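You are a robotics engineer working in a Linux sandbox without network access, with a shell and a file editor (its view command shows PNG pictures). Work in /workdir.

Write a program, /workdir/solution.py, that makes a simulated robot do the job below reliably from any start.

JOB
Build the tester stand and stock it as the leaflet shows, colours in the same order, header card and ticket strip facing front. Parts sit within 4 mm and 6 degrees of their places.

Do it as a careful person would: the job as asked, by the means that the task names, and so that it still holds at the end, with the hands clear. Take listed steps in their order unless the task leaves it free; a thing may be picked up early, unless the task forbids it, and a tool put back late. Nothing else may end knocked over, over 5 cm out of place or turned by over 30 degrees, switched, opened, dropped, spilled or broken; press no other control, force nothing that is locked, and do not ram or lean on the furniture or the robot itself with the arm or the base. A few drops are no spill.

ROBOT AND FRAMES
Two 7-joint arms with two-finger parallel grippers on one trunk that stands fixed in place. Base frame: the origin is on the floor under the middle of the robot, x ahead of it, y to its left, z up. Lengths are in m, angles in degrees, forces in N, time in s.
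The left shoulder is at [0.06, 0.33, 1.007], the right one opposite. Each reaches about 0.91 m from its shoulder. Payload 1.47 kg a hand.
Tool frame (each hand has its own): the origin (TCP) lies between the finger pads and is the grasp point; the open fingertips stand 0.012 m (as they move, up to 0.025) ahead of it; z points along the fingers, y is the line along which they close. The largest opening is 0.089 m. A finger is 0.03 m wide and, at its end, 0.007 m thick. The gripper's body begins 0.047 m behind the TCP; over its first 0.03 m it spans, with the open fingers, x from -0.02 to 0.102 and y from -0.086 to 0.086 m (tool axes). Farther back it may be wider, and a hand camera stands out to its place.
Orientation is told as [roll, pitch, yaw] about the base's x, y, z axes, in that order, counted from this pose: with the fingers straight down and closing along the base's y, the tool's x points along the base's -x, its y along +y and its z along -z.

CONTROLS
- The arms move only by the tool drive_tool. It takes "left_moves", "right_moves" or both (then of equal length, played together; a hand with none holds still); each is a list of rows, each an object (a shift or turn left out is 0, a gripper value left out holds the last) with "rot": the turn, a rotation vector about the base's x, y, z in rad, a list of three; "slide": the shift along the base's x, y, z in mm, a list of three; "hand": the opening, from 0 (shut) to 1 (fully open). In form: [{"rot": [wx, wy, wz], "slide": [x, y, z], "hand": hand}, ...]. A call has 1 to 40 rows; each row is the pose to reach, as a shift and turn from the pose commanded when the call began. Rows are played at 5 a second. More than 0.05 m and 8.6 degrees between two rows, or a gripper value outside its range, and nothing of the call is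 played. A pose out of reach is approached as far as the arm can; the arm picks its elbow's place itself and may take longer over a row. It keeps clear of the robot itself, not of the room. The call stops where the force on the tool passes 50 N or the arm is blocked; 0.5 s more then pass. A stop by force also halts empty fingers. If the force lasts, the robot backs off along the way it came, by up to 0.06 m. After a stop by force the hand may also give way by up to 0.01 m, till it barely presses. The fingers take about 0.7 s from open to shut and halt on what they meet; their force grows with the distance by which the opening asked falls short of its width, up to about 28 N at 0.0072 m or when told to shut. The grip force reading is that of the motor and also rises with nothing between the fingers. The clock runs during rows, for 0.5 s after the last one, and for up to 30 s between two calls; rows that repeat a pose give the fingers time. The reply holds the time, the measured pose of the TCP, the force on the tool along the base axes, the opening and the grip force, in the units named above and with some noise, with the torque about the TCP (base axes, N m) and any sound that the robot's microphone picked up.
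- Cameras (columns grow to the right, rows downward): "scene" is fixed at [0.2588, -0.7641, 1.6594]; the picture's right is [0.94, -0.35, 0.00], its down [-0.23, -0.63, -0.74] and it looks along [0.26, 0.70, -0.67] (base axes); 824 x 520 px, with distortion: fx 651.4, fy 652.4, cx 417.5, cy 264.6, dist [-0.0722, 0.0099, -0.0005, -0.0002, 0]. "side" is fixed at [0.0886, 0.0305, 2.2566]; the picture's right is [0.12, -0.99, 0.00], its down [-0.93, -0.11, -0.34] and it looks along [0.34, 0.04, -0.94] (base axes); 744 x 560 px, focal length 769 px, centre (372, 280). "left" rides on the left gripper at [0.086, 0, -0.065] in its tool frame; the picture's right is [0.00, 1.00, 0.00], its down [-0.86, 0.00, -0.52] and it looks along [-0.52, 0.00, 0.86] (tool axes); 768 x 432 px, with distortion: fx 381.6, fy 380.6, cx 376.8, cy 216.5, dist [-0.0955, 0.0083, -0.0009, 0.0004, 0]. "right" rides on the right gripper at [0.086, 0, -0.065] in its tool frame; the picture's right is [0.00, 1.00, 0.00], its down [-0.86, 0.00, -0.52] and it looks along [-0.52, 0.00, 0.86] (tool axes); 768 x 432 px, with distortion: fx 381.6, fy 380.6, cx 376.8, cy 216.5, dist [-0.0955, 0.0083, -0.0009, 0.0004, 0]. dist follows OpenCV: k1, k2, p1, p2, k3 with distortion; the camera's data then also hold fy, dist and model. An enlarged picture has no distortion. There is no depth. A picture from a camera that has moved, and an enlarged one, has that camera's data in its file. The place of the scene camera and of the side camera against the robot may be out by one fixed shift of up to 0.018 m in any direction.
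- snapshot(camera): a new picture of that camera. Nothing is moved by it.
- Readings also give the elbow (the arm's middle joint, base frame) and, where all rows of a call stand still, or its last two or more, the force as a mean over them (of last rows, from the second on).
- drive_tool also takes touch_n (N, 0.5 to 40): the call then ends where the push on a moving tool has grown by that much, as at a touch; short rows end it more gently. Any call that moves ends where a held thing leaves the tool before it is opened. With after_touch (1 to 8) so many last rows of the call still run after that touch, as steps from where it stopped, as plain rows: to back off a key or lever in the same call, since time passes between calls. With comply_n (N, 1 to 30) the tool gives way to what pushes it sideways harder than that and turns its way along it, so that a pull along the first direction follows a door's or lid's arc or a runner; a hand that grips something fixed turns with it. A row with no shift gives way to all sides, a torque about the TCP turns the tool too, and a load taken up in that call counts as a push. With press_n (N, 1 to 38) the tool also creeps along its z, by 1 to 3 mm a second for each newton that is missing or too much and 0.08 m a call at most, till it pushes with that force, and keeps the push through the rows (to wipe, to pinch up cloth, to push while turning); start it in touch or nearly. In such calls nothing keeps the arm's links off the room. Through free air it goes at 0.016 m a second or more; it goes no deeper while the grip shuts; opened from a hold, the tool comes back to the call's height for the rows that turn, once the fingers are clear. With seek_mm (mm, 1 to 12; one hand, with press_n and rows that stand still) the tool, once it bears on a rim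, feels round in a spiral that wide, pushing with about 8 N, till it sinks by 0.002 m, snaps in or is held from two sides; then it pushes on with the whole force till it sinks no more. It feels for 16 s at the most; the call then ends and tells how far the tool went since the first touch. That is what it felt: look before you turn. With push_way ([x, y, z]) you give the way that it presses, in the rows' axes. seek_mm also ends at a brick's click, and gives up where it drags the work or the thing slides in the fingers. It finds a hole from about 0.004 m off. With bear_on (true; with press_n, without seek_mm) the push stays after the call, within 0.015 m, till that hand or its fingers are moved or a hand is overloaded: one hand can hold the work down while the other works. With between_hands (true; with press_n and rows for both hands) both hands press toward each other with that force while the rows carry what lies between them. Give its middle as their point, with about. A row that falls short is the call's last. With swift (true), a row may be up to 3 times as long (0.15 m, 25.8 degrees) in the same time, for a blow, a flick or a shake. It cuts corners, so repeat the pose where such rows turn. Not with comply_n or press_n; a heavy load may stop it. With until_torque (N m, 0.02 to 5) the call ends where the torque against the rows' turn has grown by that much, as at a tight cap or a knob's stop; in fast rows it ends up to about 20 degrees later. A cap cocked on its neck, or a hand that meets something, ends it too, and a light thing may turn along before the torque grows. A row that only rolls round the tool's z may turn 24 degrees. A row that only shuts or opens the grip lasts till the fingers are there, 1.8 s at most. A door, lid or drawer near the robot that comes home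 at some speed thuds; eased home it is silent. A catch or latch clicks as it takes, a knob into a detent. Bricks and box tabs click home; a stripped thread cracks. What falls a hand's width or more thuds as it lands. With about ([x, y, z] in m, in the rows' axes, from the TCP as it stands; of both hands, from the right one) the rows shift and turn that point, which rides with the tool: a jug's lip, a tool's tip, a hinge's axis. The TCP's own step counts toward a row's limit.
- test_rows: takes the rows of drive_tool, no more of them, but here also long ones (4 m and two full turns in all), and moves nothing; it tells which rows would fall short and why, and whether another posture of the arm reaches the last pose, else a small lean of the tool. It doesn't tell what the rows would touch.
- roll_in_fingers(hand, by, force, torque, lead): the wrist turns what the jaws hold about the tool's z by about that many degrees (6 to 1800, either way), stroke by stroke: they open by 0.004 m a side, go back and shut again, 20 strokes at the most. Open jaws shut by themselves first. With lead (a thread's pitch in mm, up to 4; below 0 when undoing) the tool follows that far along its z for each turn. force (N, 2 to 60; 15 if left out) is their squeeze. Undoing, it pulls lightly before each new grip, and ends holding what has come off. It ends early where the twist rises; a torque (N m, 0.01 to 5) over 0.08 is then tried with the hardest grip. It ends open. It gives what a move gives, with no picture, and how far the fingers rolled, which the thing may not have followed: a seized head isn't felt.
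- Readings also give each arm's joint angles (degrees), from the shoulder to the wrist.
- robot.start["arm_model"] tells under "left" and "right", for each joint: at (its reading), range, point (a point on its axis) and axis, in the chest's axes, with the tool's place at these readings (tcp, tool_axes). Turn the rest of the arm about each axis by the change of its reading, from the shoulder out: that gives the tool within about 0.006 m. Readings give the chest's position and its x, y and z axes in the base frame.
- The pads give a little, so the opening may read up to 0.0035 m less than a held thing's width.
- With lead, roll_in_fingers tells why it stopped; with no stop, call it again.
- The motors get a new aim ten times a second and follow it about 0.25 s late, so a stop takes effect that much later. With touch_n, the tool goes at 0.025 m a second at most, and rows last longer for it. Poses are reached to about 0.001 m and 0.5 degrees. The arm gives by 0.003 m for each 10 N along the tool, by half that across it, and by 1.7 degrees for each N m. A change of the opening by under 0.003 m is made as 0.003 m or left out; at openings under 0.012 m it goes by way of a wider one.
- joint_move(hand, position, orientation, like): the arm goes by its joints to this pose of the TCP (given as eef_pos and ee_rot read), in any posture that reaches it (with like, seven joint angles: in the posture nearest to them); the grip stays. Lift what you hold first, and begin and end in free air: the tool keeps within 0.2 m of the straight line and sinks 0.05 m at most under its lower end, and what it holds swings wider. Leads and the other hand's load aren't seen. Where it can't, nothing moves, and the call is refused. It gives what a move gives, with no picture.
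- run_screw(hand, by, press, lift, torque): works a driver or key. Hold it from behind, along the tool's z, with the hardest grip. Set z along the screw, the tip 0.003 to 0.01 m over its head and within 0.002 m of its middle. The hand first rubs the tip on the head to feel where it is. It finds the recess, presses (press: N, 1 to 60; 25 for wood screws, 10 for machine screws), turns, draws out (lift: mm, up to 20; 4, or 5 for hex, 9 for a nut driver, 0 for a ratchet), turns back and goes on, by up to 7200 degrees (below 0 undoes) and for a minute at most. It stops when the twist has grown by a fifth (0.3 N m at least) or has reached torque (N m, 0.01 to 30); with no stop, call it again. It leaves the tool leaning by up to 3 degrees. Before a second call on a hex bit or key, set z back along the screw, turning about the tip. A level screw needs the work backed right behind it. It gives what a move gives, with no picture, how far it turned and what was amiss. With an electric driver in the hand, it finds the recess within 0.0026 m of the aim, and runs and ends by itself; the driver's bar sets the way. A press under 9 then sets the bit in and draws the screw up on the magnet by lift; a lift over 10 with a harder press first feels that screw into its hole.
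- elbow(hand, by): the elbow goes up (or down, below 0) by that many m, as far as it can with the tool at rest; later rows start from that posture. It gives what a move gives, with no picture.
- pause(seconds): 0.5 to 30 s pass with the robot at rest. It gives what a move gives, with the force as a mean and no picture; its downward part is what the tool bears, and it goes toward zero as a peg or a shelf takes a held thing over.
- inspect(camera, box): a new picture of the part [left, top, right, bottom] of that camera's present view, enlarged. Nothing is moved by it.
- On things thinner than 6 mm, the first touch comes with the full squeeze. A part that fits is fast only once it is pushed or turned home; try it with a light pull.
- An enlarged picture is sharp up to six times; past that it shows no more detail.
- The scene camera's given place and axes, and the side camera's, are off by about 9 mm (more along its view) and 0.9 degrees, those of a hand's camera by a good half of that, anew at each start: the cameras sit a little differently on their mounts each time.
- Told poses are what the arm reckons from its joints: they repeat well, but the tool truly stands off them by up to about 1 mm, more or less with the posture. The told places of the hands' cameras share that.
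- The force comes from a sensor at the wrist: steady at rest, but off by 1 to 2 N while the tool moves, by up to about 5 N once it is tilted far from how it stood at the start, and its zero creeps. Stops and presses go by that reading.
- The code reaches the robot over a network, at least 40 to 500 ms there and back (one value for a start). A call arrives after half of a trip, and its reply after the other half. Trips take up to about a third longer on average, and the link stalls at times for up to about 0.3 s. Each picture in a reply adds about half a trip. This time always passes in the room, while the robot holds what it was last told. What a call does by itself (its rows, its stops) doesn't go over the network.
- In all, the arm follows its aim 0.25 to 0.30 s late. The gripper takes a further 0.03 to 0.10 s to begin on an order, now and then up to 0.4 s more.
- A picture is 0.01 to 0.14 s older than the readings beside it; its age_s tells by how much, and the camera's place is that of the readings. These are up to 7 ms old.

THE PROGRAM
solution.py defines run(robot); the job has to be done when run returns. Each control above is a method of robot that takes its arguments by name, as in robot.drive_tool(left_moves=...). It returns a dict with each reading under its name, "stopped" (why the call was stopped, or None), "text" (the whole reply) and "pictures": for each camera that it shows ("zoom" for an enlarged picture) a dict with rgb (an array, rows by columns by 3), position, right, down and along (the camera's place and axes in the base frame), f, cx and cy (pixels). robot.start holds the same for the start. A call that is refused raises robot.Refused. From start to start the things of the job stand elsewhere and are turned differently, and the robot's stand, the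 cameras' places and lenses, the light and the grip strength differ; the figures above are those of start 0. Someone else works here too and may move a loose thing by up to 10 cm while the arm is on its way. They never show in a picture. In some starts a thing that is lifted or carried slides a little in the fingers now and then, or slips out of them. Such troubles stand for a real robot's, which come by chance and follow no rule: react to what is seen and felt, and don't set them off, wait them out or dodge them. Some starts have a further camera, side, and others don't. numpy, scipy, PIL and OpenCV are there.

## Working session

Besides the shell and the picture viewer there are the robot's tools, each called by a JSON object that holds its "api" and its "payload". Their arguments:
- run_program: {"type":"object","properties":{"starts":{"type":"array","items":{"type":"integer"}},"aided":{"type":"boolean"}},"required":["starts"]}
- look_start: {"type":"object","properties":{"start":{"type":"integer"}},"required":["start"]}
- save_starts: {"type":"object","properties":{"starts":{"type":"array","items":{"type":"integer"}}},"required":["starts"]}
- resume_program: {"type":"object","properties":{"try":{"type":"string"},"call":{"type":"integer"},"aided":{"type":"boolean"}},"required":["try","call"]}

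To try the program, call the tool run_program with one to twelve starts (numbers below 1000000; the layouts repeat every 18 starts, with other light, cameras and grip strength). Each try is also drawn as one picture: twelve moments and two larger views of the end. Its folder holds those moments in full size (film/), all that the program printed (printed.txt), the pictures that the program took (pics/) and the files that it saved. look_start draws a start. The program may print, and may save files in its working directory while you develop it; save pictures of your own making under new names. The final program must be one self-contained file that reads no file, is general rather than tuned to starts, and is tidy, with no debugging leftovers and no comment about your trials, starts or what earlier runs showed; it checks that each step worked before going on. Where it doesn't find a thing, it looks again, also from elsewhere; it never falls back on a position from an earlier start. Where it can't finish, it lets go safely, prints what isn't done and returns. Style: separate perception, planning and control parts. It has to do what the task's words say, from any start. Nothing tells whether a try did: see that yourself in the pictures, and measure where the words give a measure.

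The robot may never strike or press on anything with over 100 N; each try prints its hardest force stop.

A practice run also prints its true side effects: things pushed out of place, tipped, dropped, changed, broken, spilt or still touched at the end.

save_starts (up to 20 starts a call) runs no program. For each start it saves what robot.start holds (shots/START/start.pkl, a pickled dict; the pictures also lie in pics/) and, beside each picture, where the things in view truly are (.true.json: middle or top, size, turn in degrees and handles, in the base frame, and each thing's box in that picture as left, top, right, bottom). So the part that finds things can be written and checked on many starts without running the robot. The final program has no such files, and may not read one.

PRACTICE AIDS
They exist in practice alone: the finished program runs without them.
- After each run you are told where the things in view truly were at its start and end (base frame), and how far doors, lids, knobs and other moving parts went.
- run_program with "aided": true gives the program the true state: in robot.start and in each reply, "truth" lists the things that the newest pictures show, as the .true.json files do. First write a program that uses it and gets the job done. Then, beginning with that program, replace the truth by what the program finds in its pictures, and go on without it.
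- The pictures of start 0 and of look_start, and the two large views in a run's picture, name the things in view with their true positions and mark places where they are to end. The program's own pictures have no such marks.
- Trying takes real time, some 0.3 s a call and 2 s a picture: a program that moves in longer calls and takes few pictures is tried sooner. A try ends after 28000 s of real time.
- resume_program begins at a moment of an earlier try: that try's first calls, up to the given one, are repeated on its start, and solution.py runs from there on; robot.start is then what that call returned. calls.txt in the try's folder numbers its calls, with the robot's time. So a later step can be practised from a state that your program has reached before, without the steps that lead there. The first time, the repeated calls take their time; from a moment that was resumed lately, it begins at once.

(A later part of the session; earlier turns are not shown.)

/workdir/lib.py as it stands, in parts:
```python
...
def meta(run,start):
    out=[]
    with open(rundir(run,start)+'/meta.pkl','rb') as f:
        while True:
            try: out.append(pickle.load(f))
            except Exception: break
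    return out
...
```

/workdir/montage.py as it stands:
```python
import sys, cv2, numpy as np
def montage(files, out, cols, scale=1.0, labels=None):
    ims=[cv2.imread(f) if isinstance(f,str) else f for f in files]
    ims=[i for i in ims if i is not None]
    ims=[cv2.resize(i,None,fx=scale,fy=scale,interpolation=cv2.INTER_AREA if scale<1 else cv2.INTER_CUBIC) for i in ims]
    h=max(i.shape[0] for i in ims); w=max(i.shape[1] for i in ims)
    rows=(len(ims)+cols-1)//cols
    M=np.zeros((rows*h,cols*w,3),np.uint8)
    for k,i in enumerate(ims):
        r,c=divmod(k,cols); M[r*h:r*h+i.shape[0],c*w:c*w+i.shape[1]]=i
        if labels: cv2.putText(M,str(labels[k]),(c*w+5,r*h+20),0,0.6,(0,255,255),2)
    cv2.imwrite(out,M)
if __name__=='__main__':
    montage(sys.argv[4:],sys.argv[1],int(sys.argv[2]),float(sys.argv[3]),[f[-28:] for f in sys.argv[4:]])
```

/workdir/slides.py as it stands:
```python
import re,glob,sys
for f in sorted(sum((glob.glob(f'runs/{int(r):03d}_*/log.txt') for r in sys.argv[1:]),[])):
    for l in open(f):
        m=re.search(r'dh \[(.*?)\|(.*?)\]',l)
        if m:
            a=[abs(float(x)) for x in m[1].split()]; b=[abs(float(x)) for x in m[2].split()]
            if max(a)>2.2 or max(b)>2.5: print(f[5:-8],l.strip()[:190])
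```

{"api": "run_program", "payload": {"starts": [2,3,5,7,9,11,12,14], "aided": true}}

```text
start 2: the program ran to its end; ended at 1088 s after 534 calls; force stops 0; side effects: none; picture: runs/020_start2/film.png
truly, at the start (base frame, m): stand plinth middle [0.623, -0.019, 0.749], turned 9.0 degrees; stand side middle [0.773, 0.312, 0.8], turned -89.0 degrees; stand side middle [0.775, 0.18, 0.8], turned -89.0 degrees; riser block middle [0.582, 0.242, 0.76], turned -89.0 degrees; small-hole shelf middle [0.648, 0.244, 0.763], turned -89.0 degrees; large-hole shelf middle [0.72, 0.245, 0.763], turned -89.0 degrees; header card middle [0.811, 0.247, 0.784], turned -89.0 degrees; ticket strip middle [0.626, -0.325, 0.76], turned -90.0 degrees; red tester bottle middle [0.746, -0.373, 0.789], turned -90.0 degrees; red lip balm middle [0.684, -0.277, 0.78], turned -90.0 degrees; yellow tester bottle middle [0.746, -0.229, 0.789], turned -90.0 degrees; yellow lip balm middle [0.65, -0.484, 0.774], turned -78.0 degrees; green tester bottle middle [0.703, -0.477, 0.783], turned -111.0 degrees; green lip balm middle [0.609, -0.424, 0.778], turned -3.0 degrees; blue tester bottle middle [0.746, -0.277, 0.789], turned -90.0 degrees; blue lip balm middle [0.651, -0.392, 0.778], turned -5.0 degrees
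truly, at the end (base frame, m): stand plinth middle [0.43, -0.042, 0.749], turned -89.0 degrees; stand side middle [0.436, 0.061, 0.802], turned 0.0 degrees; stand side middle [0.438, -0.144, 0.802], turned 0.0 degrees; riser block middle [0.452, -0.042, 0.768], turned -90.0 degrees; small-hole shelf middle [0.404, -0.041, 0.787], turned -89.0 degrees; large-hole shelf middle [0.452, -0.041, 0.821], turned -90.0 degrees; header card middle [0.81, 0.244, 0.784], turned -89.0 degrees; ticket strip middle [0.372, -0.042, 0.764], turned -89.0 degrees; red tester bottle middle [0.453, 0.031, 0.828], turned -44.0 degrees; red lip balm middle [0.402, 0.031, 0.792], turned -48.0 degrees; yellow tester bottle middle [0.453, -0.006, 0.828], turned -55.0 degrees; yellow lip balm middle [0.403, -0.006, 0.792], turned -19.0 degrees; green tester bottle middle [0.453, -0.042, 0.828], turned -75.0 degrees; green lip balm middle [0.403, -0.042, 0.792], turned 49.0 degrees; blue tester bottle middle [0.453, -0.077, 0.828], turned -63.0 degrees; blue lip balm middle [0.403, -0.078, 0.792], turned 45.0 degrees
Trouble: the low shelf slipped out of the fingers.
Trouble: the ticket strip is not seen in its place.
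Trouble: no hand can get at the ticket strip.
Trouble: no hand can get at the ticket strip.
Trouble: no hand can get at the ticket strip.
Trouble: no hand can get at the ticket strip.
Trouble: no hand can get at the ticket strip.
Not done: ticket strip, header card.

start 3: the program ran to its end; ended at 939 s after 539 calls; force stops 0; side effects: none; picture: runs/020_start3/film.png
truly, at the start (base frame, m): stand plinth middle [0.569, 0.09, 0.749], turned 175.0 degrees; stand side middle [0.744, 0.414, 0.8], turned -89.0 degrees; stand side middle [0.746, 0.282, 0.8], turned -89.0 degrees; riser block middle [0.439, 0.319, 0.756], turned 74.0 degrees; small-hole shelf middle [0.619, 0.346, 0.763], turned -89.0 degrees; large-hole shelf middle [0.691, 0.347, 0.763], turned -89.0 degrees; header card middle [0.782, 0.348, 0.784], turned -89.0 degrees; ticket strip middle [0.576, -0.225, 0.76], turned -90.0 degrees; red tester bottle middle [0.696, -0.273, 0.789], turned -90.0 degrees; red lip balm middle [0.634, -0.177, 0.78], turned -90.0 degrees; yellow tester bottle middle [0.696, -0.129, 0.789], turned -90.0 degrees; yellow lip balm middle [0.572, -0.319, 0.778], turned 35.0 degrees; green tester bottle middle [0.696, -0.321, 0.789], turned -90.0 degrees; green lip balm middle [0.593, -0.381, 0.774], turned -50.0 degrees; blue tester bottle middle [0.644, -0.373, 0.783], turned 99.0 degrees; blue lip balm middle [0.595, -0.119, 0.778], turned -155.0 degrees
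truly, at the end (base frame, m): stand plinth middle [0.4, 0.04, 0.749], turned -91.0 degrees; stand side middle [0.407, 0.142, 0.802], turned 0.0 degrees; stand side middle [0.406, -0.062, 0.802], turned 0.0 degrees; riser block middle [0.423, 0.04, 0.768], turned 89.0 degrees; small-hole shelf middle [0.378, 0.04, 0.795], turned -90.0 degrees; large-hole shelf middle [0.422, 0.04, 0.821], turned -90.0 degrees; header card middle [0.784, 0.349, 0.784], turned -89.0 degrees; ticket strip middle [0.341, 0.04, 0.764], turned -91.0 degrees; red tester bottle middle [0.423, 0.113, 0.828], turned -46.0 degrees; red lip balm middle [0.378, 0.111, 0.793], turned -42.0 degrees; yellow tester bottle middle [0.423, 0.077, 0.828], turned -64.0 degrees; yellow lip balm middle [0.378, 0.076, 0.793], turned 78.0 degrees; green tester bottle middle [0.423, 0.041, 0.828], turned -52.0 degrees; green lip balm middle [0.378, 0.04, 0.793], turned 11.0 degrees; blue tester bottle middle [0.422, 0.005, 0.828], turned 139.0 degrees; blue lip balm middle [0.377, 0.004, 0.793], turned -146.0 degrees
Trouble: the ticket strip is not seen in its place.
Trouble: no hand can get at the ticket strip.
Trouble: no hand can get at the ticket strip.
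Trouble: no hand can get at the ticket strip.
Trouble: no hand can get at the ticket strip.
Trouble: the ticket strip was not found.
Not done: ticket strip, header card.

start 5: the program ran to its end; ended at 871 s after 477 calls; force stops 0; side effects: none; picture: runs/020_start5/film.png
truly, at the start (base frame, m): stand plinth middle [0.692, 0.007, 0.749], turned -165.0 degrees; stand side middle [0.784, 0.36, 0.8], turned -87.0 degrees; stand side middle [0.792, 0.229, 0.8], turned -87.0 degrees; riser block middle [0.596, 0.283, 0.76], turned -87.0 degrees; small-hole shelf middle [0.662, 0.287, 0.763], turned -87.0 degrees; large-hole shelf middle [0.734, 0.291, 0.763], turned -87.0 degrees; header card middle [0.825, 0.297, 0.784], turned -87.0 degrees; ticket strip middle [0.626, -0.275, 0.76], turned -90.0 degrees; red tester bottle middle [0.746, -0.323, 0.789], turned -90.0 degrees; red lip balm middle [0.655, -0.19, 0.778], turned -70.0 degrees; yellow tester bottle middle [0.746, -0.179, 0.789], turned -90.0 degrees; yellow lip balm middle [0.621, -0.373, 0.778], turned 114.0 degrees; green tester bottle middle [0.655, -0.436, 0.783], turned 83.0 degrees; green lip balm middle [0.606, -0.164, 0.778], turned -21.0 degrees; blue tester bottle middle [0.746, -0.227, 0.789], turned -90.0 degrees; blue lip balm middle [0.708, -0.433, 0.774], turned -97.0 degrees
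truly, at the end (base frame, m): stand plinth middle [0.431, 0.012, 0.749], turned -91.0 degrees; stand side middle [0.436, -0.091, 0.802], turned -1.0 degrees; stand side middle [0.438, 0.113, 0.802], turned -1.0 degrees; riser block middle [0.453, 0.011, 0.768], turned -91.0 degrees; small-hole shelf middle [0.409, 0.011, 0.795], turned -91.0 degrees; large-hole shelf middle [0.453, 0.011, 0.821], turned -91.0 degrees; header card middle [0.487, 0.01, 0.866], turned -91.0 degrees; ticket strip middle [0.372, 0.013, 0.764], turned -91.0 degrees; red tester bottle middle [0.455, 0.082, 0.828], turned -35.0 degrees; red lip balm middle [0.409, 0.083, 0.793], turned -35.0 degrees; yellow tester bottle middle [0.454, 0.046, 0.828], turned -56.0 degrees; yellow lip balm middle [0.409, 0.047, 0.793], turned 168.0 degrees; green tester bottle middle [0.454, 0.011, 0.828], turned 132.0 degrees; green lip balm middle [0.408, 0.011, 0.793], turned 1.0 degrees; blue tester bottle middle [0.454, -0.025, 0.828], turned -58.0 degrees; blue lip balm middle [0.408, -0.025, 0.793], turned -46.0 degrees
The stand is built and stocked.

start 7: the program ran to its end; ended at 938 s after 505 calls; force stops 0; side effects: none; picture: runs/020_start7/film.png
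truly, at the start (base frame, m): stand plinth middle [0.56, 0.068, 0.749], turned -137.0 degrees; stand side middle [0.736, 0.42, 0.8], turned -91.0 degrees; stand side middle [0.733, 0.288, 0.8], turned -91.0 degrees; riser block middle [0.542, 0.358, 0.76], turned -91.0 degrees; small-hole shelf middle [0.608, 0.356, 0.763], turned -91.0 degrees; large-hole shelf middle [0.68, 0.355, 0.763], turned -91.0 degrees; header card middle [0.772, 0.353, 0.784], turned -91.0 degrees; ticket strip middle [0.576, -0.225, 0.76], turned -90.0 degrees; red tester bottle middle [0.688, -0.391, 0.783], turned 53.0 degrees; red lip balm middle [0.566, -0.12, 0.778], turned -46.0 degrees; yellow tester bottle middle [0.696, -0.129, 0.789], turned -90.0 degrees; yellow lip balm middle [0.618, -0.389, 0.774], turned 123.0 degrees; green tester bottle middle [0.696, -0.321, 0.789], turned -90.0 degrees; green lip balm middle [0.698, -0.269, 0.78], turned 98.0 degrees; blue tester bottle middle [0.696, -0.177, 0.789], turned -90.0 degrees; blue lip balm middle [0.605, -0.246, 0.778], turned -140.0 degrees
truly, at the end (base frame, m): stand plinth middle [0.401, 0.06, 0.749], turned -90.0 degrees; stand side middle [0.406, -0.043, 0.802], turned 0.0 degrees; stand side middle [0.408, 0.161, 0.802], turned 0.0 degrees; riser block middle [0.423, 0.059, 0.768], turned -90.0 degrees; small-hole shelf middle [0.379, 0.059, 0.795], turned -90.0 degrees; large-hole shelf middle [0.423, 0.059, 0.821], turned -91.0 degrees; header card middle [0.774, 0.352, 0.784], turned -91.0 degrees; ticket strip middle [0.342, 0.059, 0.764], turned -90.0 degrees; red tester bottle middle [0.425, 0.131, 0.828], turned 116.0 degrees; red lip balm middle [0.379, 0.131, 0.793], turned -12.0 degrees; yellow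 tester bottle middle [0.423, 0.094, 0.828], turned -54.0 degrees; yellow lip balm middle [0.378, 0.094, 0.793], turned -169.0 degrees; green tester bottle middle [0.423, 0.06, 0.828], turned -37.0 degrees; green lip balm middle [0.378, 0.058, 0.793], turned 145.0 degrees; blue tester bottle middle [0.423, 0.023, 0.828], turned -64.0 degrees; blue lip balm middle [0.378, 0.023, 0.793], turned -101.0 degrees
Trouble: the ticket strip is not seen in its place.
Trouble: no hand can get at the ticket strip.
Trouble: no hand can get at the ticket strip.
Trouble: no hand can get at the ticket strip.
Trouble: no hand can get at the ticket strip.
Trouble: the ticket strip was not found.
Not done: ticket strip, header card.

start 9: the program ran to its end; ended at 1053 s after 491 calls; force stops 0; side effects: none; picture: runs/020_start9/film.png
truly, at the start (base frame, m): stand plinth middle [0.584, 0.024, 0.749], turned 14.0 degrees; stand side middle [0.734, 0.411, 0.8], turned -90.0 degrees; stand side middle [0.734, 0.279, 0.8], turned -90.0 degrees; riser block middle [0.542, 0.345, 0.76], turned -90.0 degrees; small-hole shelf middle [0.608, 0.345, 0.763], turned -90.0 degrees; large-hole shelf middle [0.68, 0.345, 0.763], turned -90.0 degrees; header card middle [0.771, 0.345, 0.784], turned -90.0 degrees; ticket strip middle [0.576, -0.225, 0.76], turned -90.0 degrees; red tester bottle middle [0.696, -0.273, 0.789], turned -90.0 degrees; red lip balm middle [0.629, -0.367, 0.774], turned -95.0 degrees; yellow tester bottle middle [0.702, -0.381, 0.783], turned 155.0 degrees; yellow lip balm middle [0.604, -0.322, 0.778], turned -180.0 degrees; green tester bottle middle [0.696, -0.321, 0.789], turned -90.0 degrees; green lip balm middle [0.584,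 -0.139, 0.778], turned -179.0 degrees; blue tester bottle middle [0.696, -0.177, 0.789], turned -90.0 degrees; blue lip balm middle [0.634, -0.225, 0.78], turned -90.0 degrees
truly, at the end (base frame, m): stand plinth middle [0.401, 0.051, 0.749], turned -90.0 degrees; stand side middle [0.408, -0.052, 0.802], turned 0.0 degrees; stand side middle [0.407, 0.152, 0.802], turned 0.0 degrees; riser block middle [0.424, 0.05, 0.768], turned -90.0 degrees; small-hole shelf middle [0.379, 0.051, 0.795], turned -90.0 degrees; large-hole shelf middle [0.424, 0.05, 0.821], turned -89.0 degrees; header card middle [0.77, 0.345, 0.784], turned -90.0 degrees; ticket strip middle [0.342, 0.051, 0.764], turned -90.0 degrees; red tester bottle middle [0.422, 0.123, 0.828], turned -37.0 degrees; red lip balm middle [0.378, 0.122, 0.793], turned -39.0 degrees; yellow tester bottle middle [0.424, 0.086, 0.828], turned -157.0 degrees; yellow lip balm middle [0.378, 0.087, 0.793], turned -123.0 degrees; green tester bottle middle [0.424, 0.051, 0.828], turned -56.0 degrees; green lip balm middle [0.379, 0.051, 0.793], turned -146.0 degrees; blue tester bottle middle [0.424, 0.015, 0.828], turned -59.0 degrees; blue lip balm middle [0.379, 0.014, 0.793], turned -56.0 degrees
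Trouble: the ticket strip is not seen in its place.
Trouble: no hand can get at the ticket strip.
Trouble: no hand can get at the ticket strip.
Trouble: no hand can get at the ticket strip.
Trouble: no hand can get at the ticket strip.
Trouble: no hand can get at the ticket strip.
Not done: ticket strip, header card.

start 11: the program ran to its end; ended at 924 s after 513 calls; force stops 0; side effects: none; picture: runs/020_start11/film.png
truly, at the start (base frame, m): stand plinth middle [0.605, 0.059, 0.749], turned -29.0 degrees; stand side middle [0.732, 0.418, 0.8], turned -90.0 degrees; stand side middle [0.732, 0.286, 0.8], turned -90.0 degrees; riser block middle [0.54, 0.352, 0.76], turned -90.0 degrees; small-hole shelf middle [0.606, 0.352, 0.763], turned -90.0 degrees; large-hole shelf middle [0.678, 0.352, 0.763], turned -90.0 degrees; header card middle [0.769, 0.352, 0.784], turned -90.0 degrees; ticket strip middle [0.576, -0.225, 0.76], turned -90.0 degrees; red tester bottle middle [0.696, -0.273, 0.789], turned -90.0 degrees; red lip balm middle [0.601, -0.365, 0.774], turned 48.0 degrees; yellow tester bottle middle [0.696, -0.129, 0.789], turned -90.0 degrees; yellow lip balm middle [0.606, -0.195, 0.778], turned 168.0 degrees; green tester bottle middle [0.696, -0.321, 0.789], turned -90.0 degrees; green lip balm middle [0.634, -0.129, 0.78], turned -90.0 degrees; blue tester bottle middle [0.565, -0.321, 0.787], turned -22.0 degrees; blue lip balm middle [0.646, -0.391, 0.774], turned 94.0 degrees
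truly, at the end (base frame, m): stand plinth middle [0.401, 0.046, 0.749], turned -89.0 degrees; stand side middle [0.408, -0.056, 0.802], turned 1.0 degrees; stand side middle [0.406, 0.148, 0.802], turned 0.0 degrees; riser block middle [0.423, 0.046, 0.768], turned -89.0 degrees; small-hole shelf middle [0.375, 0.046, 0.787], turned -90.0 degrees; large-hole shelf middle [0.424, 0.047, 0.821], turned -89.0 degrees; header card middle [0.457, 0.046, 0.866], turned -89.0 degrees; ticket strip middle [0.342, 0.046, 0.764], turned -89.0 degrees; red tester bottle middle [0.423, 0.119, 0.828], turned -40.0 degrees; red lip balm middle [0.374, 0.118, 0.792], turned 102.0 degrees; yellow tester bottle middle [0.423, 0.083, 0.828], turned -63.0 degrees; yellow lip balm middle [0.374, 0.082, 0.792], turned -147.0 degrees; green tester bottle middle [0.424, 0.047, 0.828], turned -54.0 degrees; green lip balm middle [0.374, 0.046, 0.792], turned -64.0 degrees; blue tester bottle middle [0.424, 0.011, 0.828], turned 12.0 degrees; blue lip balm middle [0.374, 0.01, 0.792], turned 147.0 degrees
The stand is built and stocked.

start 12: the program ran to its end; ended at 958 s after 497 calls; force stops 0; side effects: none; picture: runs/020_start12/film.png
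truly, at the start (base frame, m): stand plinth middle [0.612, 0.062, 0.749], turned -38.0 degrees; stand side middle [0.732, 0.418, 0.8], turned -90.0 degrees; stand side middle [0.732, 0.286, 0.8], turned -90.0 degrees; riser block middle [0.54, 0.352, 0.76], turned -90.0 degrees; small-hole shelf middle [0.606, 0.352, 0.763], turned -90.0 degrees; large-hole shelf middle [0.678, 0.352, 0.763], turned -90.0 degrees; header card middle [0.769, 0.352, 0.784], turned -90.0 degrees; ticket strip middle [0.576, -0.225, 0.76], turned -90.0 degrees; red tester bottle middle [0.696, -0.273, 0.789], turned -90.0 degrees; red lip balm middle [0.634, -0.177, 0.78], turned -90.0 degrees; yellow tester bottle middle [0.696, -0.129, 0.789], turned -90.0 degrees; yellow lip balm middle [0.705, -0.373, 0.774], turned -92.0 degrees; green tester bottle middle [0.696, -0.321, 0.789], turned -90.0 degrees; green lip balm middle [0.558, -0.336, 0.778], turned -164.0 degrees; blue tester bottle middle [0.696, -0.177, 0.789], turned -90.0 degrees; blue lip balm middle [0.634, -0.225, 0.78], turned -90.0 degrees
truly, at the end (base frame, m): stand plinth middle [0.4, 0.056, 0.749], turned -90.0 degrees; stand side middle [0.408, -0.046, 0.802], turned 0.0 degrees; stand side middle [0.406, 0.158, 0.802], turned 0.0 degrees; riser block middle [0.423, 0.055, 0.768], turned -90.0 degrees; small-hole shelf middle [0.379, 0.055, 0.795], turned -90.0 degrees; large-hole shelf middle [0.422, 0.056, 0.821], turned -90.0 degrees; header card middle [0.768, 0.352, 0.784], turned -90.0 degrees; ticket strip middle [0.342, 0.056, 0.764], turned -90.0 degrees; red tester bottle middle [0.423, 0.128, 0.828], turned -39.0 degrees; red lip balm middle [0.378, 0.128, 0.793], turned -56.0 degrees; yellow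 tester bottle middle [0.423, 0.091, 0.828], turned -57.0 degrees; yellow lip balm middle [0.378, 0.091, 0.793], turned -43.0 degrees; green tester bottle middle [0.423, 0.056, 0.828], turned -57.0 degrees; green lip balm middle [0.378, 0.055, 0.793], turned -110.0 degrees; blue tester bottle middle [0.424, 0.02, 0.828], turned -55.0 degrees; blue lip balm middle [0.378, 0.02, 0.793], turned -54.0 degrees
Trouble: the ticket strip is not seen in its place.
Trouble: no hand can get at the ticket strip.
Trouble: no hand can get at the ticket strip.
Trouble: no hand can get at the ticket strip.
Trouble: no hand can get at the ticket strip.
Trouble: the ticket strip is not where it was.
Not done: ticket strip, header card.

start 14: the program ran to its end; ended at 809 s after 484 calls; force stops 0; side effects: none; picture: runs/020_start14/film.png
truly, at the start (base frame, m): stand plinth middle [0.574, 0.066, 0.749], turned 165.0 degrees; stand side middle [0.732, 0.418, 0.8], turned -90.0 degrees; stand side middle [0.732, 0.286, 0.8], turned -90.0 degrees; riser block middle [0.54, 0.352, 0.76], turned -90.0 degrees; small-hole shelf middle [0.606, 0.352, 0.763], turned -90.0 degrees; large-hole shelf middle [0.678, 0.352, 0.763], turned -90.0 degrees; header card middle [0.769, 0.352, 0.784], turned -90.0 degrees; ticket strip middle [0.576, -0.225, 0.76], turned -90.0 degrees; red tester bottle middle [0.696, -0.273, 0.789], turned -90.0 degrees; red lip balm middle [0.634, -0.177, 0.78], turned -90.0 degrees; yellow tester bottle middle [0.696, -0.129, 0.789], turned -90.0 degrees; yellow lip balm middle [0.563, -0.389, 0.774], turned -43.0 degrees; green tester bottle middle [0.696, -0.321, 0.789], turned -90.0 degrees; green lip balm middle [0.59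, -0.121, 0.778], turned -24.0 degrees; blue tester bottle middle [0.635, -0.392, 0.783], turned 52.0 degrees; blue lip balm middle [0.599, -0.31, 0.778], turned -83.0 degrees
truly, at the end (base frame, m): stand plinth middle [0.401, 0.054, 0.749], turned -91.0 degrees; stand side middle [0.406, -0.048, 0.802], turned -1.0 degrees; stand side middle [0.41, 0.156, 0.802], turned -1.0 degrees; riser block middle [0.423, 0.054, 0.768], turned -91.0 degrees; small-hole shelf middle [0.379, 0.055, 0.795], turned -91.0 degrees; large-hole shelf middle [0.424, 0.054, 0.821], turned -91.0 degrees; header card middle [0.457, 0.054, 0.866], turned -91.0 degrees; ticket strip middle [0.343, 0.056, 0.764], turned -91.0 degrees; red tester bottle middle [0.425, 0.126, 0.828], turned -44.0 degrees; red lip balm middle [0.38, 0.127, 0.793], turned -58.0 degrees; yellow tester bottle middle [0.425, 0.09, 0.828], turned -53.0 degrees; yellow lip balm middle [0.38, 0.091, 0.793], turned 18.0 degrees; green tester bottle middle [0.424, 0.054, 0.828], turned -50.0 degrees; green lip balm middle [0.379, 0.055, 0.793], turned 5.0 degrees; blue tester bottle middle [0.423, 0.018, 0.828], turned 100.0 degrees; blue lip balm middle [0.378, 0.019, 0.793], turned -42.0 degrees
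Trouble: the purple balm is not seen in its place.
The stand is built and stocked.
```

```bash
cd /workdir && cat > track.py <<'EOF'
import sys
from lib import *
run=int(sys.argv[1]); key=sys.argv[2]
for st in map(int,sys.argv[3:]):
    last=None; print('start',st)
    for r in meta(run,st):
        for t in r['truth']:
            if key in t['name']:
                c=1000*np.array(t['centre'])
                if last is None or np.abs(c-last).max()>1.9: print('  ',r['n'],c,t['tilt'],r['state']['held'],r['state']['built'][-1:]); last=c
EOF
python3 track.py 20 small-hole 5 14 2; grep "SEAT low" -A8 runs/020_start5/log.txt | cut -c1-200; grep "SEAT ticket" -A14 runs/020_start{5,2,9}/log.txt | cut -c14-200
```

```text
start 5
   1 [662. 287. 763.] 0 {'left': None, 'right': None} []
   81 [664. 287. 763.] 0 {'left': None, 'right': None} ['riser']
   82 [589. 287. 763.] 0 {'left': 'parts tray', 'right': None} ['riser']
   142 [589. 287. 789.] 0 {'left': 'low shelf', 'right': None} ['left side']
   143 [404.  12. 887.] 0 {'left': 'low shelf', 'right': None} ['left side']
   146 [404.  12. 871.] 0 {'left': 'low shelf', 'right': None} ['left side']
   147 [405.  12. 802.] 0 {'left': 'low shelf', 'right': None} ['left side']
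   150 [405.  12. 800.] 0 {'left': 'low shelf', 'right': None} ['left side']
   151 [405.  12. 787.] 0 {'left': 'low shelf', 'right': None} ['left side']
   433 [409.  11. 795.] 23 {'left': None, 'right': None} ['red balm']
start 14
   1 [606. 352. 763.] 0 {'left': None, 'right': None} []
   71 [588. 351. 763.] 0 {'left': 'parts tray', 'right': None} ['riser']
   131 [588. 351. 789.] 0 {'left': 'low shelf', 'right': None} ['left side']
   132 [374.  56. 885.] 1 {'left': 'low shelf', 'right': None} ['left side']
   135 [375.  55. 870.] 1 {'left': 'low shelf', 'right': None} ['left side']
   136 [374.  56. 801.] 1 {'left': 'low shelf', 'right': None} ['left side']
   139 [375.  55. 799.] 1 {'left': 'low shelf', 'right': None} ['left side']
   140 [375.  55. 788.] 1 {'left': 'low shelf', 'right': None} ['left side']
   438 [377.  55. 787.] 0 {'left': None, 'right': None} ['red balm']
   439 [379.  55. 795.] 24 {'left': None, 'right': None} ['red balm']
start 2
   1 [648. 244. 763.] 0 {'left': None, 'right': None} []
   92 [650. 244. 763.] 0 {'left': None, 'right': None} ['riser']
   93 [585. 244. 763.] 0 {'left': 'parts tray', 'right': None} ['riser']
   171 [587. 245. 763.] 0 {'left': None, 'right': None} ['left side']
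   172 [587. 245. 789.] 0 {'left': 'low shelf', 'right': None} ['left side']
   173 [403. -42. 886.] 0 {'left': 'low shelf', 'right': None} ['left side']
   176 [404. -42. 871.] 0 {'left': 'low shelf', 'right': None} ['left side']
   177 [404. -42. 802.] 0 {'left': 'low shelf', 'right': None} ['left side']
   180 [405. -42. 800.] 0 {'left': 'low shelf', 'right': None} ['left side']
   182 [405. -42. 787.] 0 {'left': 'low shelf', 'right': None} ['left side']
[142] SEAT low shelf left w42.2 hand [-0.0 0.0 18.5|-0.0 -180.0 0.0]
[145]   gauge* low shelf off [0.0 -0.6 99.9|0.1 0.2 0.4] share 0.81/0.97 dh [0.1 -0.2 0.5|0.0 -0.0 -0.0] ds 0.4 T[-0.1 -0.3 0.2] t0 w42.2
[149]   gauge low shelf off [-0.5 -0.0 14.8|0.1 0.3 0.4] share 0.95/0.97 dh [0.2 0.1 -0.3|0.0 -0.1 0.0] ds 0.5 T[-0.2 0.1 0.1] t0 w42.2
[150]   lined [-0.2 0.1 13.5|0.1 0.2 -0.2]
[155]   gauge low shelf off [-0.1 0.0 0.1|-0.2 0.1 -0.1] share 0.98/0.98  ds 0.2 T[-0.2 -0.4 0.4] t0 w46.2
[155] PICK high shelf [658.9 291.  761.3] t 303.1
[158]   confirm high shelf True m1.08 [-0.1 1.6 -0.8|0.1 0.3 0.1] T[-0.5 0.2 0.5] t0
[162]   confirm high shelf True m0.72 [0.0 0.2 -0.2|0.2 -0.2 -0.0] T[-0.3 0.2 0.3] t0
[164] SEAT high shelf left w41.5 hand [0.1 0.0 14.8|0.0 179.6 -0.0]
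t5/log.txt:[420] SEAT ticket strip right w4.1 hand [0.4 0.0 44.2|0.0 179.9 0.0]
t5/log.txt-[423]   gauge* ticket strip off [0.5 0.1 149.4|6.7 1.9 0.2] share 0.86/0.62 dh [-0.2 -0.5 -1.1|-0.1 1.8 0.0] ds 0.5 T[-0.1 -0.4 -1.5] t7 w4.1
t5/log.txt-[429]   gauge* ticket strip off [-0.4 -0.0 16.6|7.3 -1.7 -0.1] share 0.92/0.31 dh [-0.0 -0.3 -0.0|0.0 0.1 0.1] ds 0.4 T[0.1 0.3 -0.3] t8 w4.1
t5/log.txt-[429]   gauge ticket strip off [-0.4 -0.0 16.6|7.3 -1.7 -0.1] share 0.92/0.31 dh [-0.0 -0.3 -0.0|0.0 0.1 0.1] ds 0.4 T[0.1 0.3 -0.3] t8 w4.1
t5/log.txt-[430]   lined [-0.4 0.6 13.1|7.0 0.0 -0.1]
t5/log.txt-[436]   touch right short by [-2.12  0.54  0.45] [-1.7, 0.1, 0.7]
t5/log.txt-[439]   gauge ticket strip off [-1.5 -1.7 0.8|-0.2 -0.1 -0.1] share 0.59/0.39  ds 2.0 T[-1.5 0.1 -1.0] t8 w11.9
t5/log.txt-[439] PICK header card [749.1 296.  745. ] t 784.8
t5/log.txt-[442]   confirm header card True m1.17 [-0.4 1.2 -0.3|5.0 -0.0 -0.0] T[-1.1 0.6 0.6] t3
t5/log.txt-[442]   ink header card (np.True_, np.float64(0.19936364218753336), np.float64(0.5730130676949443))
t5/log.txt-[447]   confirm header card True m1.19 [-1.7 1.0 -0.0|0.2 0.2 0.3] T[-0.3 2.2 0.6] t3
t5/log.txt-[451]   confirm header card True m0.97 [-0.1 -0.1 0.1|-0.0 0.3 -0.0] T[-0.4 2.2 0.7] t3
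t5/log.txt-[453] SEAT header card left w4.1 hand [0.2 0.0 82.8|-0.0 -179.6 -0.0]
t5/log.txt-[456]   gauge* header card off [1.9 0.4 70.4|-0.6 0.3 0.1] share 0.80/0.93 dh [0.5 -0.7 -0.1|-0.5 0.1 -0.1] ds 1.6 T[-0.7 1.1 0.7] t0 w4.1
t5/log.txt-[460]   gauge header card off [1.2 0.7 35.5|0.3 -0.4 0.0] share 0.81/0.94 dh [1.3 0.7 0.6|0.4 -0.3 0.1] ds 0.3 T[-0.2 0.1 0.7] t0 w4.1

t2/log.txt:[454] SEAT ticket strip right w4.2 hand [0.9 0.0 44.0|-0.0 -180.0 0.0]
t2/log.txt-[457]   gauge* ticket strip off [1.3 1.4 146.1|7.0 0.6 -0.1] share 0.82/0.94 dh [0.9 0.1 -4.1|-0.0 0.4 -0.2] ds 0.5 T[-0.1 -0.1 0.3] t7 w4.2
t2/log.txt-[461]   gauge ticket strip off [0.1 0.3 15.1|7.2 -0.1 0.0] share 0.62/0.91 dh [0.1 -0.2 0.6|-0.0 -0.0 0.2] ds 0.2 T[-0.2 0.1 0.3] t7 w4.2
t2/log.txt-[462]   lined [0.1 0.4 13.0|7.2 -0.2 0.0]
t2/log.txt-[468]   touch right short by [-2.46 -0.08  0.02] [-0.8, -0.6, 0.2]
t2/log.txt-[471]   gauge ticket strip off [-0.9 0.6 0.4|0.3 0.2 -0.5] share 0.31/0.24  ds 0.9 T[-2.7 0.6 -1.3] t8 w12.2
t2/log.txt-[471] !! TROUBLE the ticket strip is not seen in its place
t2/log.txt-[471] RECOVER ticket strip 1
t2/log.txt-[475]   revise [369. -41. 770.]
t2/log.txt-[481]   stand True [-0.5 0.6 0.0|0.0 0.0 -0.0] T[-0.7 0.9 0.3] t0
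t2/log.txt-[481]   seek ticket strip ['1.05', '1.04', '0.78'] [373. -42. 765.] tilt 0 yaw -90 T[1.2 -0.1 1.0] t8
t2/log.txt-[481] PICK ticket strip [373.2 -42.1 749. ] t 935.7
t2/log.txt-[483]   confirm ticket strip True m1.16 [0.1 -0.6 -0.0|-0.1 0.0 0.1] T[0.7 -0.3 1.0] t8
t2/log.txt-[483]   ink ticket strip (np.True_, np.float64(0.27955859169732), np.float64(0.6354460369674185))
t2/log.txt-[483] !! TROUBLE no hand can get at the ticket strip

t9/log.txt:[407] SEAT ticket strip right w3.9 hand [-0.5 0.0 43.7|0.0 180.0 0.0]
t9/log.txt-[410]   gauge* ticket strip off [-1.1 2.2 153.6|7.9 -0.1 -0.1] share 0.87/0.96 dh [-1.4 0.8 2.8|0.7 -0.3 -0.0] ds 1.4 T[0.1 0.1 1.7] t7 w3.9
t9/log.txt-[414]   gauge ticket strip off [1.0 -0.3 13.7|6.4 0.5 -0.0] share 0.89/0.91 dh [1.2 -0.7 -1.6|-0.7 0.6 0.0] ds 0.2 T[0.1 -1.4 -0.1] t6 w3.9
t9/log.txt-[415]   lined [0.4 0.2 13.7|6.9 0.0 0.0]
t9/log.txt-[421]   touch right short by [-2.97 -0.18 -0.18] [-1.8, 0.1, 0.5]
t9/log.txt-[424]   gauge ticket strip off [-1.2 -1.1 -0.0|-0.1 -0.6 -0.4] share 0.22/0.92  ds 1.3 T[-0.8 -0.4 -1.7] t8 w12.1
t9/log.txt-[424] !! TROUBLE the ticket strip is not seen in its place
t9/log.txt-[424] RECOVER ticket strip 1
t9/log.txt-[428]   revise [341.  51. 770.]
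t9/log.txt-[434]   stand True [-0.3 -1.6 0.0|0.0 0.0 -0.0] T[-0.2 -1.0 0.3] t0
t9/log.txt-[434]   seek ticket strip ['1.19', '1.19'] [344.  50. 764.] tilt 0 yaw -90 T[2.2 -0.7 0.3] t8
t9/log.txt-[434] PICK ticket strip [344.2  50.3 748.3] t 859.4
t9/log.txt-[437]   confirm ticket strip True m1.16 [-0.5 -0.5 -0.0|-0.1 -0.0 -0.1] T[1.7 -0.2 0.3] t8
t9/log.txt-[437]   ink ticket strip (np.True_, np.float64(0.2947098663737873), np.float64(0.6355201863354037))
t9/log.txt-[437] !! TROUBLE no hand can get at the ticket strip
```

```bash
cd /workdir && grep "slipped" -B5 -A8 runs/020_start2/log.txt | cut -c1-200; grep "purple balm is not" -B8 -A8 runs/020_start14/log.txt | cut -c1-200; python3 slides.py 20; python3 track.py 19 strip 3 | tail -3; grep -c "touch" runs/020*/log.txt
```

```text
[143]   gauge left side off [-0.4 0.3 0.2|-0.1 -0.0 -0.0] share 0.82/0.97  ds 0.4 T[0.0 0.4 0.4] t0 w14.1
[143] PICK low shelf [583.6 244.1 760.4] t 300.0
[147]   confirm low shelf True m1.09 [-0.4 2.1 -0.1|0.1 -0.1 0.0] T[0.7 0.5 0.3] t0
[151]   confirm low shelf True m0.88 [0.0 -0.2 -0.0|0.2 -0.0 0.0] T[0.5 0.5 0.3] t0
[153]    >> stopped in row 6 (left hand): the held thing left the tool; the commanded pose is now the measured one
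[153] !! TROUBLE the low shelf slipped out of the fingers
[153] RECOVER low shelf 1
[157]   revise [586. 245. 770.]
[163]   seek low shelf ['1.28', '1.28'] [587. 245. 764.] tilt 0 yaw 91 T[1.1 0.3 0.8] t0
[163] PICK low shelf [587.  245.3 760.8] t 349.9
[166]   confirm low shelf True m1.05 [-0.2 0.1 -0.2|0.1 -0.1 0.0] T[1.2 0.5 0.6] t0
[170]   confirm low shelf True m0.77 [-0.1 -0.2 -0.2|0.1 -0.0 0.0] T[1.0 0.6 0.4] t0
[172] SEAT low shelf left w42.2 hand [-0.1 0.0 18.7|-0.0 179.9 -0.0]
[175]   gauge* low shelf off [0.5 -0.8 99.5|-0.1 0.0 0.0] share 0.92/0.97 dh [0.0 0.4 0.5|-0.1 0.1 0.1] ds 1.1 T[0.6 0.5 0.8] t0 w42.2
[287]   confirm purple balm True m1.08 [0.3 -0.5 -0.0|0.3 -0.3 -0.0] 
[291]   confirm purple balm True m1.03 [-0.1 -0.2 -0.1|0.1 -0.1 -0.0] 
[293] SEAT purple balm right w19.2 hand [0.0 0.0 81.3|-127.2 127.2 -0.1]
[296]   gauge* purple balm off [0.8 0.0 140.9|0.3 -0.1 -0.2] share 0.80/0.58 dh [0.5 -0.3 0.7|0.2 -0.2 -0.0] ds 0.6  w19.2
[302]   gauge* purple balm off [0.3 -0.9 35.2|-0.6 -0.1 -0.2] share 0.79/0.61 dh [0.1 -0.2 0.8|-0.6 -0.1 -0.0] ds 0.2  w19.2
[302]   gauge purple balm off [0.3 -0.9 35.2|-0.6 -0.1 -0.2] share 0.79/0.61 dh [0.1 -0.2 0.8|-0.6 -0.1 -0.0] ds 0.2  w19.2
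[304]   lined [0.5 -0.2 32.8|-0.1 -0.0 -0.0]
[309]   gauge purple balm off [0.0 1.1 -0.2|-1.1 -0.1 -0.1] share 0.37/0.49  ds 0.3  w27.3
[309] !! TROUBLE the purple balm is not seen in its place
[309] RECOVER purple balm 1
[313]   revise [376. -16. 769.]
[319]   stand True [0.3 -0.3 0.0|0.0 0.0 -0.1] T[-0.2 0.5 -1.0] t0
[319]   seek purple balm ['0.82', '1.14', '1.15'] [374. -16. 792.] tilt 0 yaw 26 
[319] PICK blue balm [ 600.  -311.   742.6] t 536.0
[322]   confirm blue balm True m0.96 [-1.3 -0.8 -0.0|0.1 0.2 0.0] T[1.3 0.6 -1.5] t0
[326]   confirm blue balm True m1.03 [-0.3 0.1 -0.1|0.2 0.2 0.0] T[1.3 0.8 -1.5] t0
[328] SEAT blue balm right w19.5 hand [0.0 0.0 81.5|-127.2 127.2 -0.3]
020_start11 [55]   gauge* riser off [-3.1 -1.4 32.5|0.1 -0.5 0.2] share 0.67/0.98 dh [-3.3 -0.4 1.3|0.2 -0.7 0.2] ds 0.7 T[-0.5 1.5 0.0] t1 w34.0
020_start11 [124]   gauge* left side off [-1.1 -1.8 124.3|-0.3 0.2 0.1] share 0.87/0.80 dh [-0.5 -2.3 -12.6|-0.3 0.3 -0.0] ds 1.3 T[-1.2 0.1 0.4] t0 w5.9
020_start11 [194]   gauge* purple bottle off [1.1 0.3 95.4|-0.0 -0.3 -0.1] share 0.85/0.87 dh [1.5 -0.5 -2.4|-0.0 -0.6 -0.0] ds 0.9  w19.7
020_start11 [355]   gauge* green balm off [-0.6 2.5 138.9|0.8 0.1 -0.2] share 0.68/0.57 dh [0.2 2.8 -0.1|0.9 -0.0 -0.0] ds 0.1 T[-0.2 -0.2 1.0] t0 w19.7
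020_start11 [401]   gauge* red balm off [-0.4 9.8 132.1|0.9 0.1 -0.1] share 0.84/0.47 dh [0.3 9.5 -5.9|0.8 -0.1 -0.0] ds 0.2 T[-0.3 -0.0 1.1] t0 w19.2
020_start12 [55]   gauge* riser off [-3.9 -1.1 31.5|0.1 -0.9 0.1] share 0.77/0.93 dh [-4.3 0.3 0.6|0.1 -0.8 0.1] ds 1.1 T[0.2 1.9 1.0] t1 w33.8
020_start12 [85]   gauge* right side off [-1.0 -0.3 67.5|0.4 -0.1 0.1] share 0.86/0.97 dh [-0.7 -0.0 3.1|0.4 -0.1 -0.0] ds 0.7 T[0.3 0.8 1.5] t0 w6.1
020_start12 [108]   gauge* left side off [-1.6 2.4 140.2|0.6 0.4 -0.4] share 0.93/0.82 dh [-0.0 0.9 2.9|0.7 0.2 -0.2] ds 1.8 T[-1.9 -0.1 1.2] t0 w6.1
020_start12 [272]   gauge* red bottle off [1.9 -0.6 107.8|-0.1 0.4 -0.1] share 0.75/0.79 dh [1.7 -0.6 -3.3|-0.1 0.1 0.0] ds 0.2 T[-1.2 -1.1 1.8] t1 w19.8
020_start14 [86]   gauge* right side off [1.1 -0.9 66.6|-0.0 -0.4 0.2] share 0.86/0.97 dh [0.4 -1.1 3.1|-0.1 -0.2 -0.0] ds 0.8 T[-0.5 0.3 -0.5] t0 w6.0
020_start14 [178]   gauge* purple bottle off [7.2 0.4 91.0|0.2 1.0 0.1] share 0.79/0.91 dh [5.5 0.3 -7.6|-0.0 1.1 0.0] ds 1.0  w19.5
020_start14 [249]   gauge* yellow bottle off [5.0 -0.1 104.5|-0.3 0.5 0.1] share 0.75/0.97 dh [5.5 0.1 -6.5|-0.1 0.7 0.0] ds 0.7 T[-0.8 -0.2 -0.5] t1 w19.5
020_start14 [273]   gauge* red bottle off [1.7 -0.3 112.0|-0.1 -1.0 -0.0] share 0.75/0.72 dh [2.7 0.2 0.5|-0.1 -1.2 0.0] ds 0.7 T[-0.3 0.1 -0.1] t1 w20.1
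020_start14 [428]   gauge* ticket strip off [-4.0 1.1 150.1|6.7 4.7 0.2] share 0.83/0.67 dh [-2.7 0.8 -0.3|-0.1 4.6 -0.1] ds 0.9 T[-0.1 -1.4 -3.1] t7 w3.9
020_start2 [56]   gauge* riser off [-0.6 -0.9 24.3|0.2 0.0 0.2] share 0.82/0.94 dh [-1.4 0.1 -6.6|0.0 0.1 -0.1] ds 0.7 T[0.4 0.9 0.1] t0 w33.8
020_start2 [222]   gauge* purple bottle off [0.4 1.4 95.7|0.1 0.5 -0.1] share 0.82/0.93 dh [0.2 0.0 -2.3|0.1 0.6 -0.0] ds 1.4  w19.8
020_start2 [319]   gauge* red bottle off [2.5 0.4 100.7|0.3 -0.4 -0.3] share 0.79/0.80 dh [2.5 0.1 -10.5|0.1 -0.3 0.0] ds 0.1 T[-0.3 -0.5 1.0] t0 w19.8
020_start2 [457]   gauge* ticket strip off [1.3 1.4 146.1|7.0 0.6 -0.1] share 0.82/0.94 dh [0.9 0.1 -4.1|-0.0 0.4 -0.2] ds 0.5 T[-0.1 -0.1 0.3] t7 w4.2
020_start3 [102]   gauge* right side off [0.1 -0.3 10.2|-0.1 0.1 0.0] share 0.81/0.97 dh [0.0 -0.0 -4.6|0.1 -0.0 -0.0] ds 0.0 T[0.1 -0.5 0.7] t0 w6.0
020_start3 [199]   gauge* purple bottle off [3.1 -1.3 97.1|-0.3 -1.0 -0.1] share 0.73/0.78 dh [2.6 0.0 -1.0|-0.2 -1.0 -0.0] ds 0.8  w19.6
020_start3 [288]   gauge* red bottle off [1.6 0.4 111.3|-0.2 -1.1 -0.2] share 0.62/0.74 dh [2.4 -0.3 -0.4|-0.2 -1.1 -0.0] ds 0.8 T[0.9 0.0 0.8] t1 w20.0
020_start3 [381]   gauge* yellow balm off [-0.4 -0.2 141.1|2.3 -0.1 0.1] share 0.62/0.59 dh [-0.2 -0.2 2.5|2.1 0.0 -0.0] ds 0.2 T[0.3 0.2 1.6] t1 w19.2
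020_start5 [55]   gauge* riser off [-2.5 -0.9 32.1|-0.3 -0.1 0.1] share 0.79/0.97 dh [-2.5 -0.0 1.1|-0.0 -0.0 0.0] ds 0.4 T[-0.6 1.2 0.9] t1 w34.0
020_start7 [173]   gauge* purple bottle off [2.2 0.0 96.5|-0.2 -0.6 0.2] share 0.75/0.89 dh [2.6 -0.2 -1.7|-0.2 -0.6 0.0] ds 0.9  w19.6
020_start7 [241]   gauge* yellow bottle off [2.2 -0.1 110.8|-0.4 -0.8 -0.1] share 0.70/0.96 dh [2.7 -0.3 -0.7|-0.2 -1.0 -0.0] ds 0.5 T[-0.6 -1.5 1.5] t1 w19.6
020_start9 [56]   gauge* riser off [-3.3 -0.5 32.2|-0.2 -0.9 -0.1] share 0.84/0.97 dh [-3.9 1.1 1.3|-0.1 -0.7 0.1] ds 1.3 T[-0.3 0.2 1.0] t1 w33.9
020_start9 [179]   gauge* purple bottle off [2.5 0.2 97.8|-0.2 -0.6 -0.2] share 0.74/0.89 dh [2.6 -0.4 -0.4|-0.2 -0.6 0.0] ds 0.6  w19.5
020_start9 [200]   gauge* blue bottle off [3.4 -0.8 110.6|-0.4 -0.8 -0.0] share 0.73/0.86 dh [3.0 -0.2 -0.5|-0.2 -0.8 0.0] ds 0.2 T[-0.3 -0.4 -0.1] t1 w19.5
020_start9 [268]   gauge* red bottle off [2.1 -0.3 111.4|0.0 -0.6 -0.0] share 0.74/0.74 dh [2.4 0.3 -0.2|0.1 -0.6 0.0] ds 0.1 T[-0.1 -0.0 0.7] t0 w19.5
020_start9 [383]   gauge* red balm off [1.2 5.6 135.5|0.6 -0.4 -0.0] share 0.65/0.75 dh [1.1 5.8 -2.8|0.5 -0.4 0.0] ds 0.1 T[1.0 -0.6 0.8] t1 w19.5
020_start9 [410]   gauge* ticket strip off [-1.1 2.2 153.6|7.9 -0.1 -0.1] share 0.87/0.96 dh [-1.4 0.8 2.8|0.7 -0.3 -0.0] ds 1.4 T[0.1 0.1 1.7] t7 w3.9
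   443 [338.  41. 767.] 7 {'left': None, 'right': 'ticket strip'} ['red balm']
   444 [338.  40. 764.] 8 {'left': None, 'right': None} ['red balm']
   448 [341.  40. 764.] 4 {'left': None, 'right': None} ['red balm']
runs/020_start11/log.txt:13
runs/020_start12/log.txt:8
runs/020_start14/log.txt:5
runs/020_start2/log.txt:9
runs/020_start3/log.txt:8
runs/020_start5/log.txt:5
runs/020_start7/log.txt:4
runs/020_start9/log.txt:3
```

```bash
cd /workdir && cat exp.py | head -60; sed -n 1,5p runs/020_start9/calls.txt; grep -n "PICK ticket" runs/020_start*/log.txt | head -20
```

```text
def run(robot):
    j=Job(robot); a=j.rig.left
    P=tool_pose((430,50,900),-90)
    a.move(tool_pose((430,150,1000),-90),P)
    def go(tag,g,rows=1,**k):
        a.play([g]*rows,**k); log(tag,'cmd',(g[:3,3]-P[:3,3]).round(2),np.degrees(rotvec_between(P,g)).round(2),'err',(a.pose[:3,3]-g[:3,3]).round(2),np.degrees(rotvec_between(g,a.pose)).round(2),a.reading('joint angles'))
    for k in range(3): go('hold',P)
    go('hold10',P,10)
    for k in list(range(1,7))+list(range(5,-1,-1)): go('x',shift(0.2*k)@P)
    for k in list(range(1,5))+list(range(3,-1,-1)): go('yaw',P@turn(Z,-0.1*k))
    for k in range(3): go('up',shift(z=5)@P); go('down',P)
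    for k in range(1,7): go('desc',shift(z=-2*k)@P)
    for k in range(7,11): go('desc t',shift(z=-2*k)@P,touch_n=5)
    for k in range(3): go('up 8',shift(z=5)@P,8); go('down 8',P,8)
    for k in range(3): go('side',shift(y=10)@P); go('back',P)
1 6.0 s drive_tool
2 7.5 s drive_tool
3 7.8 s snapshot
4 14.2 s drive_tool
5 15.7 s drive_tool
runs/020_start11/log.txt:138:[411] PICK ticket strip [ 574.5 -224.4  744.9] t 742.4
runs/020_start12/log.txt:132:[394] PICK ticket strip [ 575.4 -221.5  746.4] t 701.4
runs/020_start12/log.txt:151:[442] PICK ticket strip [343.2  55.9 749.8] t 790.1
runs/020_start12/log.txt:159:[453] PICK ticket strip [343.2  56.  749.2] t 826.1
runs/020_start12/log.txt:167:[464] PICK ticket strip [343.3  55.9 749.4] t 861.5
runs/020_start12/log.txt:175:[475] PICK ticket strip [343.2  56.  749.4] t 897.2
runs/020_start12/log.txt:183:[486] PICK ticket strip [343.   55.7 748.8] t 933.0
runs/020_start14/log.txt:136:[413] PICK ticket strip [ 576.6 -224.7  740.6] t 683.1
runs/020_start2/log.txt:150:[442] PICK ticket strip [ 625.5 -324.3  744.7] t 854.4
runs/020_start2/log.txt:166:[481] PICK ticket strip [373.2 -42.1 749. ] t 935.7
runs/020_start2/log.txt:174:[491] PICK ticket strip [373.1 -42.2 749.2] t 962.2
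runs/020_start2/log.txt:182:[501] PICK ticket strip [373.1 -42.1 748.5] t 990.6
runs/020_start2/log.txt:190:[511] PICK ticket strip [373.1 -42.1 749. ] t 1019.2
runs/020_start2/log.txt:198:[521] PICK ticket strip [373.2 -42.  748.9] t 1047.8
runs/020_start3/log.txt:137:[418] PICK ticket strip [ 577.4 -225.   744.8] t 667.3
runs/020_start3/log.txt:154:[461] PICK ticket strip [342.7  39.4 744. ] t 743.9
runs/020_start3/log.txt:162:[472] PICK ticket strip [345.   39.5 748. ] t 779.9
runs/020_start3/log.txt:170:[483] PICK ticket strip [342.8  39.  743.1] t 814.0
runs/020_start3/log.txt:178:[494] PICK ticket strip [345.   39.2 748.2] t 848.7
runs/020_start5/log.txt:132:[408] PICK ticket strip [ 625.5 -274.3  744.3] t 731.9
```

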